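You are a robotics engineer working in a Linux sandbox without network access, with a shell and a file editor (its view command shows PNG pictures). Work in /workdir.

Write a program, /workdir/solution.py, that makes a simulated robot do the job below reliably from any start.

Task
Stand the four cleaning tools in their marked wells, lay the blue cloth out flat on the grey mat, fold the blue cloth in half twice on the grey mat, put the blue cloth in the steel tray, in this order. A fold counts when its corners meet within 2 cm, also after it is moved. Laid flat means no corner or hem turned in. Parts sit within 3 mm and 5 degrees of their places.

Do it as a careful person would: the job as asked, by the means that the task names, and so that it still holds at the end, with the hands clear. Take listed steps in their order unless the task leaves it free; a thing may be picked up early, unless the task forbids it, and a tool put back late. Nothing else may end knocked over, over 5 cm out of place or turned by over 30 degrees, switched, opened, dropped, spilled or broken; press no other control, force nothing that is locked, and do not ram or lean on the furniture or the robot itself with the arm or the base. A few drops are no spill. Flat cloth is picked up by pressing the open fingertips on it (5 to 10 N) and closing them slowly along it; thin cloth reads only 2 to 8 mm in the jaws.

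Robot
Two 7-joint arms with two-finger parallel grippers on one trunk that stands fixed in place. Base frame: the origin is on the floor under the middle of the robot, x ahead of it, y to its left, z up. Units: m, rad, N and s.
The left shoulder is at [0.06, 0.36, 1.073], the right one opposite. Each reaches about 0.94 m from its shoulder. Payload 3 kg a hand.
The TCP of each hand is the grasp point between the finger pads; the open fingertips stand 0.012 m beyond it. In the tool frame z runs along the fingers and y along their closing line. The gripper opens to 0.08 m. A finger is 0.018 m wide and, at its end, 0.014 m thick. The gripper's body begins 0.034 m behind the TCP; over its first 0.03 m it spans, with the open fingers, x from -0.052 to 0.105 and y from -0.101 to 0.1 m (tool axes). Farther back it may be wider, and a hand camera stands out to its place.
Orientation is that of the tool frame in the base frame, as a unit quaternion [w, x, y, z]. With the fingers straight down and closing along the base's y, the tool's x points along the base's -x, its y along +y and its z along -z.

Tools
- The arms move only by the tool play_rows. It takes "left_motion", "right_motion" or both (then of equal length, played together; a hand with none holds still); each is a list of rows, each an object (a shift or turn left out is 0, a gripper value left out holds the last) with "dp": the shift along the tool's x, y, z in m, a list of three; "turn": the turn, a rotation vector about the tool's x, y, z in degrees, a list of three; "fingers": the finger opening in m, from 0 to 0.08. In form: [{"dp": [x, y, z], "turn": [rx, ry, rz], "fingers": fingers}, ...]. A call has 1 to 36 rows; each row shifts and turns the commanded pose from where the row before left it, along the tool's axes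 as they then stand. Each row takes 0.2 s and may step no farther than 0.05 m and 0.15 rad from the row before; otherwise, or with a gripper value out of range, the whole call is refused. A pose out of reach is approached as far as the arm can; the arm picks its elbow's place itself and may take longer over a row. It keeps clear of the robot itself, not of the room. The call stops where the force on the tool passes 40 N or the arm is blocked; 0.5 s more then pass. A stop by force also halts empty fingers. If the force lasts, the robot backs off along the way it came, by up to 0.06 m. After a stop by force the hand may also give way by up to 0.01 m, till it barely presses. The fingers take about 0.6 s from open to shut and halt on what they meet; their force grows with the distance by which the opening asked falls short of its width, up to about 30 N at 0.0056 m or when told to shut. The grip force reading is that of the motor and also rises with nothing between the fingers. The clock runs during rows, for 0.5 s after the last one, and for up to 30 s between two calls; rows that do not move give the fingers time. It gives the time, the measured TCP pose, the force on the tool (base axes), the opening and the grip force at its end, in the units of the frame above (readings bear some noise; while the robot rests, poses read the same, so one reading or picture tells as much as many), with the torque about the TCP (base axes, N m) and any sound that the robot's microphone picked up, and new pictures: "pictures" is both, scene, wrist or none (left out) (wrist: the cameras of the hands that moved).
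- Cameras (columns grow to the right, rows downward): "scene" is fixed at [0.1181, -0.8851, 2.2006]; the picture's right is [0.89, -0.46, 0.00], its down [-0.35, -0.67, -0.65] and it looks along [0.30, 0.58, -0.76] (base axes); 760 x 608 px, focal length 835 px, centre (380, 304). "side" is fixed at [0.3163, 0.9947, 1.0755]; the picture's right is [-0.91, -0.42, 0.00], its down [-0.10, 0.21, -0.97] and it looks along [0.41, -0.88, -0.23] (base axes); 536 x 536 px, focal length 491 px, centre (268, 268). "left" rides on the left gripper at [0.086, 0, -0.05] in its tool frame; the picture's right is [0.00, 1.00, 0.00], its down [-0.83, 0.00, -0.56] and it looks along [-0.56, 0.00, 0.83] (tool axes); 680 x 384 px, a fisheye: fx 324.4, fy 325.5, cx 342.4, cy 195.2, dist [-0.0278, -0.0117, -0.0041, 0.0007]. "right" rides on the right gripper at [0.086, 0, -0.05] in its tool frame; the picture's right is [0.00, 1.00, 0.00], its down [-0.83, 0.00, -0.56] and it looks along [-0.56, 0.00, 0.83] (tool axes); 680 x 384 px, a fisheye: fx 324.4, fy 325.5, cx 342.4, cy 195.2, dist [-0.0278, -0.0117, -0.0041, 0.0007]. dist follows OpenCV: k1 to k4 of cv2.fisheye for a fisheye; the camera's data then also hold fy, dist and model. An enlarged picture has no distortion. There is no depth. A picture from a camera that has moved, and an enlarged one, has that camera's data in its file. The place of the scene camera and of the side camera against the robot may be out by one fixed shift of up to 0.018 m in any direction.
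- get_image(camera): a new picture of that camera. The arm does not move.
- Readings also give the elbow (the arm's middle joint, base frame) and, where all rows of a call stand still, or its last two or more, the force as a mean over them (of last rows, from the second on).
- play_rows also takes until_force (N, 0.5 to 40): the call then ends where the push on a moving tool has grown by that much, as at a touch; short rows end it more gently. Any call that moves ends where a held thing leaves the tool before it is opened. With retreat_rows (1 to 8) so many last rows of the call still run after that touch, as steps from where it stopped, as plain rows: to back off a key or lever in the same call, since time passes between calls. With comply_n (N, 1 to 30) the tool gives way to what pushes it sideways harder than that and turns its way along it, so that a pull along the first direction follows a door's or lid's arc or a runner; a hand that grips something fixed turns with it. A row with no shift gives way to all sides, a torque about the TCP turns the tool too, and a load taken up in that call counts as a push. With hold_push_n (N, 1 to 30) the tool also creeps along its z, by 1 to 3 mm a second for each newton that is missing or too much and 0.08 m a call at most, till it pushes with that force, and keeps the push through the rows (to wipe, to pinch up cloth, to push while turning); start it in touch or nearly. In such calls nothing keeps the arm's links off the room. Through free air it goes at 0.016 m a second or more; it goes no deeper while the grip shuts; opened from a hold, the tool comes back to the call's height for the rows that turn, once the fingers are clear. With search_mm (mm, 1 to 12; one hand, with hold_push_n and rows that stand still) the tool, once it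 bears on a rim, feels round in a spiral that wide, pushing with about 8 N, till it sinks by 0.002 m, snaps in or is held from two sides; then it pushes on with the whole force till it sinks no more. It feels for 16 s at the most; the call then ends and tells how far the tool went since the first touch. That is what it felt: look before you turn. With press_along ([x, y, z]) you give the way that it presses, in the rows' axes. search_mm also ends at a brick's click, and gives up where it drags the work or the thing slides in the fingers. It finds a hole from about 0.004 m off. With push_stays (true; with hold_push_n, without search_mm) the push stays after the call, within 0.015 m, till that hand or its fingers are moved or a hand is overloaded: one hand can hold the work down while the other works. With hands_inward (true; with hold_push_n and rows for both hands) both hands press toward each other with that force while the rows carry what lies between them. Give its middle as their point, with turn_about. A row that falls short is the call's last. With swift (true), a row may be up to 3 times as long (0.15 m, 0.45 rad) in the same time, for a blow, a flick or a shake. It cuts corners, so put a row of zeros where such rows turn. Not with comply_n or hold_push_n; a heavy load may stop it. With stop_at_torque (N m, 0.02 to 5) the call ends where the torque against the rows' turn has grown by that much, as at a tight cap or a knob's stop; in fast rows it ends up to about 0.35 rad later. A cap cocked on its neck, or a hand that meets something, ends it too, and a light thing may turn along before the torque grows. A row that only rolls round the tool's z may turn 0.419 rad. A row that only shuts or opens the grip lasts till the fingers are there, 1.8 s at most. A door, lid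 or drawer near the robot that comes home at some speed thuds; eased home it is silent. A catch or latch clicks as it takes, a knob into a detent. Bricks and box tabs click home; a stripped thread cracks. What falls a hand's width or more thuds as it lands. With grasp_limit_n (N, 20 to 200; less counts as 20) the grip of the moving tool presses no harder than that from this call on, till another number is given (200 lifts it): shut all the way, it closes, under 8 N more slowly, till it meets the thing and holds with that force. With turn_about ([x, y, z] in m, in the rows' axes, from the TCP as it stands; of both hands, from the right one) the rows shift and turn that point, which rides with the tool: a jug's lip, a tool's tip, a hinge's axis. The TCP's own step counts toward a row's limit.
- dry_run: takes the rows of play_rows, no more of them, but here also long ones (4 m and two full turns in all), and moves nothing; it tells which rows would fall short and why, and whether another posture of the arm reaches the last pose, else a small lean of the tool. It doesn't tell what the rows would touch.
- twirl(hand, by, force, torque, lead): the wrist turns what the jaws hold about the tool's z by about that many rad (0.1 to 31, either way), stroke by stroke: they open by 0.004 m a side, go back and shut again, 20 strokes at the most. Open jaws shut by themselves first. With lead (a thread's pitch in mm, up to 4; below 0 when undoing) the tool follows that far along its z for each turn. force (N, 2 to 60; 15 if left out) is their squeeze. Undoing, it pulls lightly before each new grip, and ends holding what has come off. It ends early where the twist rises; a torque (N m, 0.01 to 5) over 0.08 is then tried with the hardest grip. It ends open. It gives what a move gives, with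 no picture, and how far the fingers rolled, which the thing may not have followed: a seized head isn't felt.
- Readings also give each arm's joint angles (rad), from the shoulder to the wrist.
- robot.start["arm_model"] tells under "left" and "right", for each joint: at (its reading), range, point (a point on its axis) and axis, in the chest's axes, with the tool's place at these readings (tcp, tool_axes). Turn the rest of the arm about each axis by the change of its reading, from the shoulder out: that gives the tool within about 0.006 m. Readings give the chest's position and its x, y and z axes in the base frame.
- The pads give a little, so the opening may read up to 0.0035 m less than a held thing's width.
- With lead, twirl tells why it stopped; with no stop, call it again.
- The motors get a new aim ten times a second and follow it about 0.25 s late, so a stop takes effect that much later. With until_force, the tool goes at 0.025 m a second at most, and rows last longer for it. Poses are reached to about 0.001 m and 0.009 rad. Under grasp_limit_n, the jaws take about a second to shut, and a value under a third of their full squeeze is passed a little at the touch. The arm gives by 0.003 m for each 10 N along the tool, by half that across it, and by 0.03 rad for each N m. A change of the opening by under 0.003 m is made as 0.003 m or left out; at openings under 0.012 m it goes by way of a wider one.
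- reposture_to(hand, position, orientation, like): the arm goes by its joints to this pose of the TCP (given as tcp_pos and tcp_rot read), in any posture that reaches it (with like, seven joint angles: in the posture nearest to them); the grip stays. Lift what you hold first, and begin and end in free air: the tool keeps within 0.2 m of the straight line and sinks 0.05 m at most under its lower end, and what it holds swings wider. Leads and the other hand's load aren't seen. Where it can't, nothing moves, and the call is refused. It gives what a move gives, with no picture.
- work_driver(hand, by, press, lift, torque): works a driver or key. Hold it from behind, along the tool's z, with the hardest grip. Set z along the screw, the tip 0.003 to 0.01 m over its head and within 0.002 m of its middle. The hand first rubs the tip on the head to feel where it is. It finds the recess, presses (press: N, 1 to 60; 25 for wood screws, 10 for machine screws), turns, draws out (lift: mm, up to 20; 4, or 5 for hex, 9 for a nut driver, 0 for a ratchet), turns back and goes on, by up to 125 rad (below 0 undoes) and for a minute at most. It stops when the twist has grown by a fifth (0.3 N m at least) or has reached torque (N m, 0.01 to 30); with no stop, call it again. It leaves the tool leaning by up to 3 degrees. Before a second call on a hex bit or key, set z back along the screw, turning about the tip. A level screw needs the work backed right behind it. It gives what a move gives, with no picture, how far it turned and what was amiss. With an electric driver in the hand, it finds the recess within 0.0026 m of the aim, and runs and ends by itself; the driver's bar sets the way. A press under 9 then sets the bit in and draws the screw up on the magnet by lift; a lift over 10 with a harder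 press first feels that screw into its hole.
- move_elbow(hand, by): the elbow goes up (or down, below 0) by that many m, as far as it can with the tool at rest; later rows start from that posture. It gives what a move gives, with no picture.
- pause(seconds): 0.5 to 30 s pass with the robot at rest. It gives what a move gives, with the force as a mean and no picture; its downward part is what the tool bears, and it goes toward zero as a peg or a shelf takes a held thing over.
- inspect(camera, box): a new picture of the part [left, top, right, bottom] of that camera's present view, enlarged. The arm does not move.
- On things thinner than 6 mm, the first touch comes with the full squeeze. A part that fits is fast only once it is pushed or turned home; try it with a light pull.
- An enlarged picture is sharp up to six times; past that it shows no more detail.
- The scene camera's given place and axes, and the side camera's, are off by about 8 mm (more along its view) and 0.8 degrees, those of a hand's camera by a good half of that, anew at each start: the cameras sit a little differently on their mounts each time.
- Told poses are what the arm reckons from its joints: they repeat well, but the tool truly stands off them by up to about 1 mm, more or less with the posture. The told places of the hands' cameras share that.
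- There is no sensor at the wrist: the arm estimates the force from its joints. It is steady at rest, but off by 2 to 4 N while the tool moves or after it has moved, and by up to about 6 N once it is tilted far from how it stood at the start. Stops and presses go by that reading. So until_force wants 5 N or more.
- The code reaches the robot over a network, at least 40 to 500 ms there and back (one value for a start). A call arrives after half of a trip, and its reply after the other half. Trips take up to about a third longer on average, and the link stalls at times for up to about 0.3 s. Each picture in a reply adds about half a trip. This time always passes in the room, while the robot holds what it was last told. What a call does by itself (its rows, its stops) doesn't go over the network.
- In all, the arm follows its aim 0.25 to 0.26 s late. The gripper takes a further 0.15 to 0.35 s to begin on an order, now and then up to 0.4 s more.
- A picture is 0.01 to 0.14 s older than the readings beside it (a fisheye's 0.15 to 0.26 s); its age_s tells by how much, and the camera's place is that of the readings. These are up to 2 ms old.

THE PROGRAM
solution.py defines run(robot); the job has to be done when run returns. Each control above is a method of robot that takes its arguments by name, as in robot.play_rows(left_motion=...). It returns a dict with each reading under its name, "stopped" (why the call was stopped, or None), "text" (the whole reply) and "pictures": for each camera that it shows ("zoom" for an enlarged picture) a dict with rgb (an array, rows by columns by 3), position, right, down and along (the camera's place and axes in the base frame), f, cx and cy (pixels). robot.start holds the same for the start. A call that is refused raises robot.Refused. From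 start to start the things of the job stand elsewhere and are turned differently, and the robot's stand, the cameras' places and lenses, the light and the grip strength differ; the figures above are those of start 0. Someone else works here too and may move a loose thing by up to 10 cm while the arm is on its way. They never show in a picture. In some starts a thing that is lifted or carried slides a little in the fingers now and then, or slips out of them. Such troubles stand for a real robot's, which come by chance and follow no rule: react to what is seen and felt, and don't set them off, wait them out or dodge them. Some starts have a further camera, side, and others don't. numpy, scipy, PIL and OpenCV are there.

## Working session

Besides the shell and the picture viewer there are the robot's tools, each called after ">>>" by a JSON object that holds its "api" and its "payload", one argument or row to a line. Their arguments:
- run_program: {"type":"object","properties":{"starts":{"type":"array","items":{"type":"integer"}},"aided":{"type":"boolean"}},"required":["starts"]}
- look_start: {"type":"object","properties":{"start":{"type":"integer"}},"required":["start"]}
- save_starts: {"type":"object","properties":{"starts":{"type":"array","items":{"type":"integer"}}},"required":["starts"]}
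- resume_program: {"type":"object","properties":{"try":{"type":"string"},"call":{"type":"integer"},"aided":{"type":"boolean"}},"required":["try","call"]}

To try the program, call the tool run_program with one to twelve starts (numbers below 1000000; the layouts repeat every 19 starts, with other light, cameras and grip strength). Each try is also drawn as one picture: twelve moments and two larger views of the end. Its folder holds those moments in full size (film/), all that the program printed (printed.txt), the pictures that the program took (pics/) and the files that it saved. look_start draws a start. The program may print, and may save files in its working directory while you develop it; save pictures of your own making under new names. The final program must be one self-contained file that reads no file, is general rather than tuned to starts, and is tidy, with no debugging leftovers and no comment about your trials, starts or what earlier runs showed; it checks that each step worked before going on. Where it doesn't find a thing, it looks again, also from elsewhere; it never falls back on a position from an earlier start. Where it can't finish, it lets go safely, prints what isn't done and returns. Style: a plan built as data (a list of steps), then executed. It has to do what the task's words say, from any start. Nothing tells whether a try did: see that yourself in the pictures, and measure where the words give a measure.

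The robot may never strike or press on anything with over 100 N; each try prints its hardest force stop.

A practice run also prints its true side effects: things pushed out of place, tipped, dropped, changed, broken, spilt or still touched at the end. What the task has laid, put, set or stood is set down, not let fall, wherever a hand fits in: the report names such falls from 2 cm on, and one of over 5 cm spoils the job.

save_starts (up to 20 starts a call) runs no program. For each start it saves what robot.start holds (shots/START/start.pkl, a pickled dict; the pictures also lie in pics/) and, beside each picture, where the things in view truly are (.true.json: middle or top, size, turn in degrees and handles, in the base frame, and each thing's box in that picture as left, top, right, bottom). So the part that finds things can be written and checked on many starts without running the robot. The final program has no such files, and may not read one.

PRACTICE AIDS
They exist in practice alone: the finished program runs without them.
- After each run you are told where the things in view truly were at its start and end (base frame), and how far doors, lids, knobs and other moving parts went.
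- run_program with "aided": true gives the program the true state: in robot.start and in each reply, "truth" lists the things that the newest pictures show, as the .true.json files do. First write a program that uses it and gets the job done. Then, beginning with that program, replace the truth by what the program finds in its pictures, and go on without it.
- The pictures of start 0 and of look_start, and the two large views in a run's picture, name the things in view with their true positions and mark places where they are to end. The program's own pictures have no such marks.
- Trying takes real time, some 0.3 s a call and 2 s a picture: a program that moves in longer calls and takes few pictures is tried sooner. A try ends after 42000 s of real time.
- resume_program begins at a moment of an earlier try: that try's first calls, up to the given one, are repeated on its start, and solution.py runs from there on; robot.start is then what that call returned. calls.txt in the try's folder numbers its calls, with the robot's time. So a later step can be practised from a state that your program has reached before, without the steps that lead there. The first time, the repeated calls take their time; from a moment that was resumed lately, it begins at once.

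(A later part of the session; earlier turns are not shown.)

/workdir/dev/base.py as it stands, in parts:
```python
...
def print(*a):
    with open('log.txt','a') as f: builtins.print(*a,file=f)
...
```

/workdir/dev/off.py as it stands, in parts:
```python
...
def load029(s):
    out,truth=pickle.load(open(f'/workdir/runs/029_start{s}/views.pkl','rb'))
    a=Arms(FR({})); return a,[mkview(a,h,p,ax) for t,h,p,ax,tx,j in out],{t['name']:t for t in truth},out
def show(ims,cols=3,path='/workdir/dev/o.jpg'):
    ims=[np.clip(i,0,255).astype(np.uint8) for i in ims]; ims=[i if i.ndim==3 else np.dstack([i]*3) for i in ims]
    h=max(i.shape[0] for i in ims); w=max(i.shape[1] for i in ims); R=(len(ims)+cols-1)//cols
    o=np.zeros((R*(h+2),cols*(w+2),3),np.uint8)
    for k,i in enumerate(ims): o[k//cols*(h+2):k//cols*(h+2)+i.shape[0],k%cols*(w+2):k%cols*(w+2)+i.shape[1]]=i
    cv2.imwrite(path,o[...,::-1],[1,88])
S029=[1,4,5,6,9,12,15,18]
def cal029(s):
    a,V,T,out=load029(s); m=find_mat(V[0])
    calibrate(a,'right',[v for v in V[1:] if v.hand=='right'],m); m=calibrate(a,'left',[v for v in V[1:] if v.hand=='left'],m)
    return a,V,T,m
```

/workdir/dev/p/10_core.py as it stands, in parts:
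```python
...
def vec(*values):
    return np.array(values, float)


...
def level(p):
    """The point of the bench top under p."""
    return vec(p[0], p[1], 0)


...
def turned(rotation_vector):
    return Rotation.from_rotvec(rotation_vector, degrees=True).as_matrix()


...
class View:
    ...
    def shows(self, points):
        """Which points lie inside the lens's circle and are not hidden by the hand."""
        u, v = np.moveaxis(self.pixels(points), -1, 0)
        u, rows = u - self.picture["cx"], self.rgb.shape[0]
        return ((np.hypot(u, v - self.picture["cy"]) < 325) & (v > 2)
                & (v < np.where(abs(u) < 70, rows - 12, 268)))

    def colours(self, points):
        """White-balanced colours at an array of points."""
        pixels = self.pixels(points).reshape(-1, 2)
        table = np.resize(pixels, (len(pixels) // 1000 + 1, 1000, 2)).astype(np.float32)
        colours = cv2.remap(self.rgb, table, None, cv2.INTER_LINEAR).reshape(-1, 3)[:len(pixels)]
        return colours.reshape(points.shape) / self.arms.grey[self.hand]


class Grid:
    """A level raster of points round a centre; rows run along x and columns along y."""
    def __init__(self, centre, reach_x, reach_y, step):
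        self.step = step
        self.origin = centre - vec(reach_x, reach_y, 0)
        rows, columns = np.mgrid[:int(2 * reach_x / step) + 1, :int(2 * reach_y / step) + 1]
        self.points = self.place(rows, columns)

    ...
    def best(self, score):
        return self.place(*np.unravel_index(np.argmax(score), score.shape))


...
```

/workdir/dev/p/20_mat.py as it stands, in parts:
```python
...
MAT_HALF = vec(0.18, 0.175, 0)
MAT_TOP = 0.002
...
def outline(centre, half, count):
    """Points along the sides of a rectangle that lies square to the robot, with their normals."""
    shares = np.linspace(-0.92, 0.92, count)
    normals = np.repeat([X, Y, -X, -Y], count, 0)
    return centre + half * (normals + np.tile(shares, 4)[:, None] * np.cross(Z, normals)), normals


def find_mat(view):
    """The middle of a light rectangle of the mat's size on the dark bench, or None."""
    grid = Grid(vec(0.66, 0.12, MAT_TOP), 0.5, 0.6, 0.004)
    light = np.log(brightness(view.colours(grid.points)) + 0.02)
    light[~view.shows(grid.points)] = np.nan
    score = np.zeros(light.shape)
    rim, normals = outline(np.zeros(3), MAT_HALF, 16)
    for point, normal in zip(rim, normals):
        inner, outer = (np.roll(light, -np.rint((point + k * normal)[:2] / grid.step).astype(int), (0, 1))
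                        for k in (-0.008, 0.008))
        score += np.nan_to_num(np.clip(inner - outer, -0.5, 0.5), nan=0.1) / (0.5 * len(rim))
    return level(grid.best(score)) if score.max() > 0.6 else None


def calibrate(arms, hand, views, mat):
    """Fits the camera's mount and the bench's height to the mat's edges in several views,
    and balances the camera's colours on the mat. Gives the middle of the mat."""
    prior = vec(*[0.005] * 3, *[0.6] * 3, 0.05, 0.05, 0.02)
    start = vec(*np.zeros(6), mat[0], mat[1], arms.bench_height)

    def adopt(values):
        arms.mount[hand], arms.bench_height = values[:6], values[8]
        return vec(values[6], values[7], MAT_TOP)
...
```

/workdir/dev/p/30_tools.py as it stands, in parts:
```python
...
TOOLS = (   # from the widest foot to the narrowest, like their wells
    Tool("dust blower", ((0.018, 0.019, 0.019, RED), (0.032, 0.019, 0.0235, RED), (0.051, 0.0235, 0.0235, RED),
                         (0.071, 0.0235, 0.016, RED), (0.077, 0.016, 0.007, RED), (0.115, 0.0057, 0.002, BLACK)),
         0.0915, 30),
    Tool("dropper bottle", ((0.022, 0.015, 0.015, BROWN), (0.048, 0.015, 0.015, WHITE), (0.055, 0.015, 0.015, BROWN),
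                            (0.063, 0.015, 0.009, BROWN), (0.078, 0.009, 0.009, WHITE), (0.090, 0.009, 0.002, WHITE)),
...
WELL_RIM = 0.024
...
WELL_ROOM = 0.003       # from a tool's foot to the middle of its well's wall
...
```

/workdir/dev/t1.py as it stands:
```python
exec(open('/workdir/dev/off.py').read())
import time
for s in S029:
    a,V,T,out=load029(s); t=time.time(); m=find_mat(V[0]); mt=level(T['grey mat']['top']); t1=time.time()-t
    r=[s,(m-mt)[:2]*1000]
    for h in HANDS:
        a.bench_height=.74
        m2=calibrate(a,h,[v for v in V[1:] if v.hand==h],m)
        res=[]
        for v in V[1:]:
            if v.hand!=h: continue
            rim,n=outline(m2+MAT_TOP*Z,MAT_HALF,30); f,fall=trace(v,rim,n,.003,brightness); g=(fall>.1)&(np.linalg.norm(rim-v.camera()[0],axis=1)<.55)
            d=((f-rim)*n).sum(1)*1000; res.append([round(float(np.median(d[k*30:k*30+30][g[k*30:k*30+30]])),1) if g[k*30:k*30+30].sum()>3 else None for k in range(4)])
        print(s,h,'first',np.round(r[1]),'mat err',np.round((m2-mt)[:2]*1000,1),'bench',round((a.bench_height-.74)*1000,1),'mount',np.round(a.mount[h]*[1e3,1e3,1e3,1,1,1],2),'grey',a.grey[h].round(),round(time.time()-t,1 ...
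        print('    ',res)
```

View /workdir/dev/o.jpg

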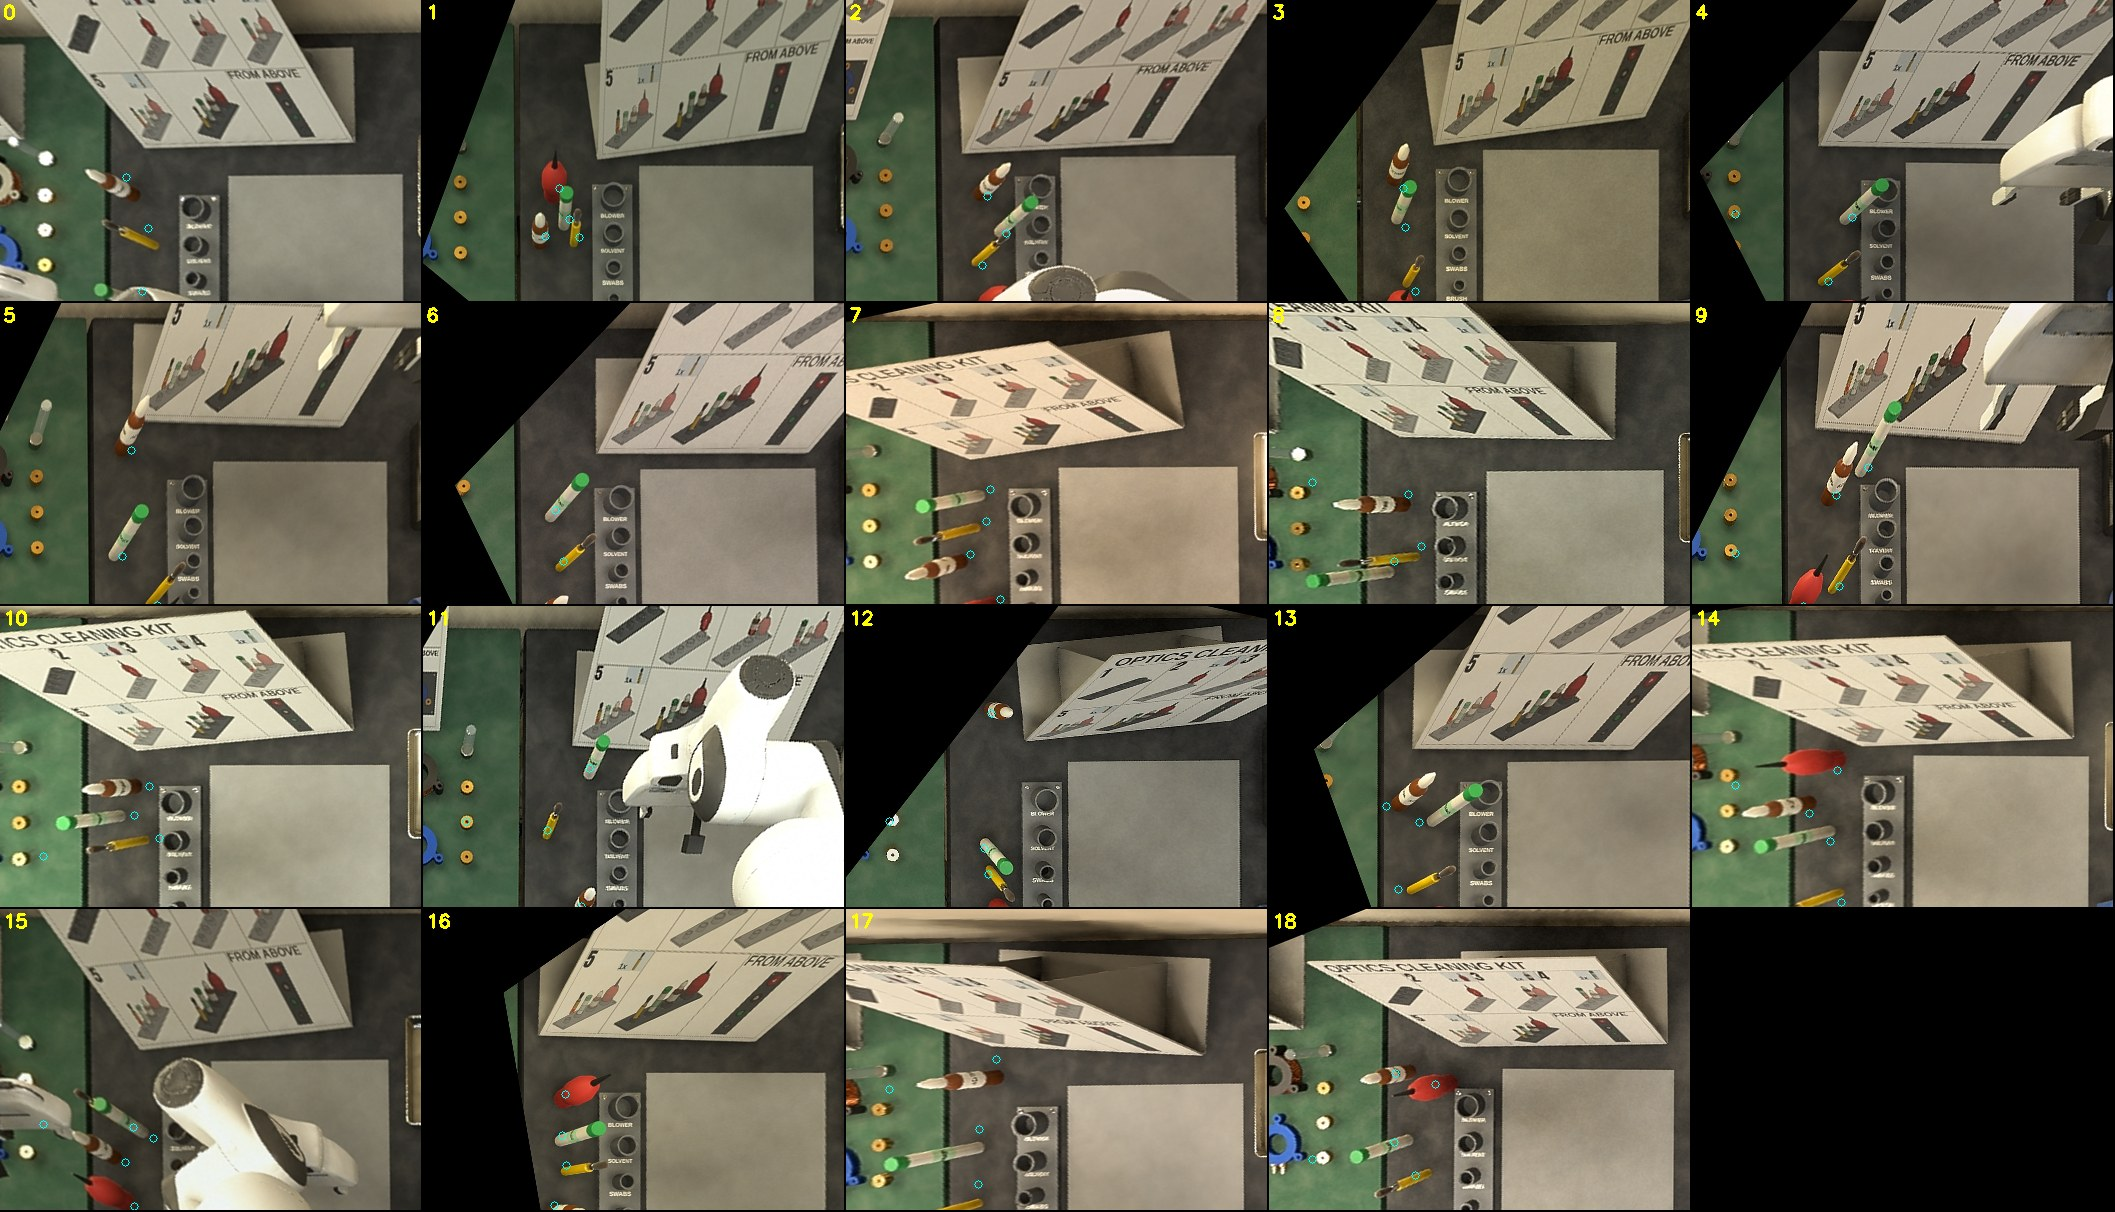

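```bash
cd /workdir && python3 - <<'E'
p='/workdir/dev/p/20_mat.py'; s=open(p).read()
i=s.index('def find_mat'); j=s.index('def calibrate')
s=s[:i]+'''def mosaic(views, grid, tone):
    """The middle value of a tone over all views that show each point; nan where none does."""
    layers = [np.ma.array(tone(view.colours(grid.points)), mask=~view.shows(grid.points)) for view in views]
    return np.ma.median(np.ma.array(layers), 0).filled(np.nan)


def find_shape(views, grid, rim, normals, turns, gap):
    """The place and turn at which a light shape with this rim stands out best from the dark
    bench, or None."""
    light = np.log(mosaic(views, grid, brightness) + 0.02)
    border = int(abs(rim).max() * 1.5 / grid.step)
    rows, columns = light.shape
    light = np.pad(light, border, constant_values=np.nan)

    def beside(offset):
        row, column = border + np.rint(offset[:2] / grid.step).astype(int)
        return light[row:row + rows, column:column + columns]

    def contrast(turn):
        steps = [beside(point - gap * normal) - beside(point + gap * normal)
                 for point, normal in zip(rim @ turned(-turn * Z), normals @ turned(-turn * Z))]
        return np.nan_to_num(np.tanh(np.array(steps) / 0.4), nan=0.2).mean(0)

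    score, turn = max(((contrast(turn), turn) for turn in turns), key=lambda pair: pair[0].max())
    return (level(grid.best(score)), turn) if score.max() > 0.55 else None


def find_mat(views):
    grid = Grid(vec(0.66, 0.12, MAT_TOP), 0.5, 0.6, 0.004)
    found = find_shape(views, grid, *outline(np.zeros(3), MAT_HALF, 16), [0], 0.006)
    return found and found[0]


def find_leaflet(views, mat):
    """Points on the instruction card that leans behind the mat, from its lower left corner."""
    rim = np.r_[np.outer(np.linspace(0.008, 0.3, 18), -Y), np.outer(np.linspace(0.006, 0.02, 6), X)]
    normals = np.repeat([-X, Y], [18, 6], 0)
    found = find_shape(views, Grid(mat + vec(0.28, 0.2, 0), 0.11, 0.3, 0.003), rim, normals, range(-12, 13, 2), 0.005)
    corner, turn = found or (mat + vec(0.2, 0.36, 0), 0)
    along, up = np.mgrid[0:0.43:0.01, 0:0.27:0.01].reshape(2, -1, 1)
    return corner + (along * -Y + up * vec(0.55, 0, 1)) @ turned(-turn * Z)


'''+s[j:]
open(p,'w').write(s)
p='/workdir/dev/p/30_tools.py'; s=open(p).read()
s+='''

def find_well(views, tool, grid):
    """The middle of the light rim that suits a tool's foot, and how clearly it shows."""
    radius = tool.foot_radius + WELL_ROOM
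    reach = radius + 0.005
    ring = np.linalg.norm(Grid(np.zeros(3), reach, reach, grid.step).points, axis=-1) - radius
    rim, inside, outside = (np.exp(-((ring - offset) / 0.0008) ** 2) for offset in (0, -0.003, 0.003))
    light = np.nan_to_num(np.log(mosaic(views, grid, brightness).clip(0.3, 1.25)))
    rim, inside, outside = (cv2.filter2D(light, -1, part / part.sum()) for part in (rim, inside, outside))
    score = rim - 0.5 * (inside + outside) - 0.2 * abs(inside - outside)
    return level(grid.best(score)), score.max()
'''
open(p,'w').write(s)
p='/workdir/dev/p/10_core.py'; s=open(p).read()
s=s.replace('''        self.origin = centre - vec(reach_x, reach_y, 0)
        rows, columns = np.mgrid[:int(2 * reach_x / step) + 1, :int(2 * reach_y / step) + 1]
''','''        half_x, half_y = round(reach_x / step), round(reach_y / step)
        self.origin = centre - step * vec(half_x, half_y, 0)
        rows, columns = np.mgrid[:2 * half_x + 1, :2 * half_y + 1]
''')
open(p,'w').write(s)
E
sed -i 's/find_mat(V\[0\])/find_mat(V[:1])/' dev/off.py dev/t1.py
cat > dev/t4.py <<'E'
exec(open('/workdir/dev/off.py').read())
import time
ims=[]
for s in S029:
    a,V,T,out=load029(s); m0=find_mat(V[:1])
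    a,V,T,m=cal029(s); t=time.time(); L=find_leaflet(V[:6],m); o=[]
    for tool in TOOLS:
        w,sc=find_well(V[1:6],tool,Grid(m+vec(0,.25,WELL_RIM),.2,.08,.0005)); o.append(f'{np.round((w-m)[:2]*1e3,1)} {sc:.2f}')
    print(s,np.round((m0-m)[:2]*1e3),np.round(L[0]-m,3),o,round(time.time()-t,1))
    g=Grid(m+vec(.15,.15,0),.25,.36,.0015); im=np.dstack([np.nan_to_num(mosaic(V[:6],g,brightness))*180]*3)
    for q in L[L[:,2]<.001]:
        r,c=((q-g.origin)[:2]/g.step).astype(int); cv2.circle(im,(c,r),1,(255,0,0),-1)
    ims.append(im[::-1,::-1])
show(ims,4)
E
python3 dev/t4.py
```

```text
1 [0. 2.] [0.19  0.263 0.   ] ['[107.5 230. ] 0.30', '[ 33.5 230. ] 0.28', '[-34. 230.] 0.27', '[-95.5 230. ] 0.32'] 1.1
4 [-2.  2.] [0.211 0.365 0.   ] ['[107.5 229.5] 0.37', '[ 33.5 229.5] 0.34', '[-34. 230.] 0.34', '[-95.5 230. ] 0.39'] 0.9
5 [8. 0.] [0.259 0.344 0.   ] ['[107.5 229.5] 0.35', '[ 33.5 230. ] 0.37', '[-34. 230.] 0.34', '[-96. 230.] 0.39'] 0.9
6 [-1.  5.] [0.214 0.269 0.   ] ['[108. 230.] 0.41', '[ 33.5 230. ] 0.38', '[-34. 230.] 0.39', '[-96. 230.] 0.42'] 1.0
9 [-0. 11.] [0.259 0.365 0.   ] ['[108. 230.] 0.41', '[ 34. 230.] 0.41', '[-34. 230.] 0.39', '[-96. 230.] 0.44'] 0.9
12 [4. 5.] [0.223 0.266 0.   ] ['[108. 230.] 0.43', '[ 34. 230.] 0.41', '[-34. 230.] 0.40', '[-96. 230.] 0.47'] 1.0
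15 [ -8. -12.] [0.205 0.32  0.   ] ['[107.  229.5] 0.34', '[ 33.5 230. ] 0.33', '[-34. 230.] 0.28', '[-96. 230.] 0.34'] 1.0
18 [4. 7.] [0.229 0.263 0.   ] ['[107.5 229.5] 0.25', '[ 33.5 230. ] 0.26', '[-34.  229.5] 0.25', '[-95.5 229.5] 0.25'] 1.0
```

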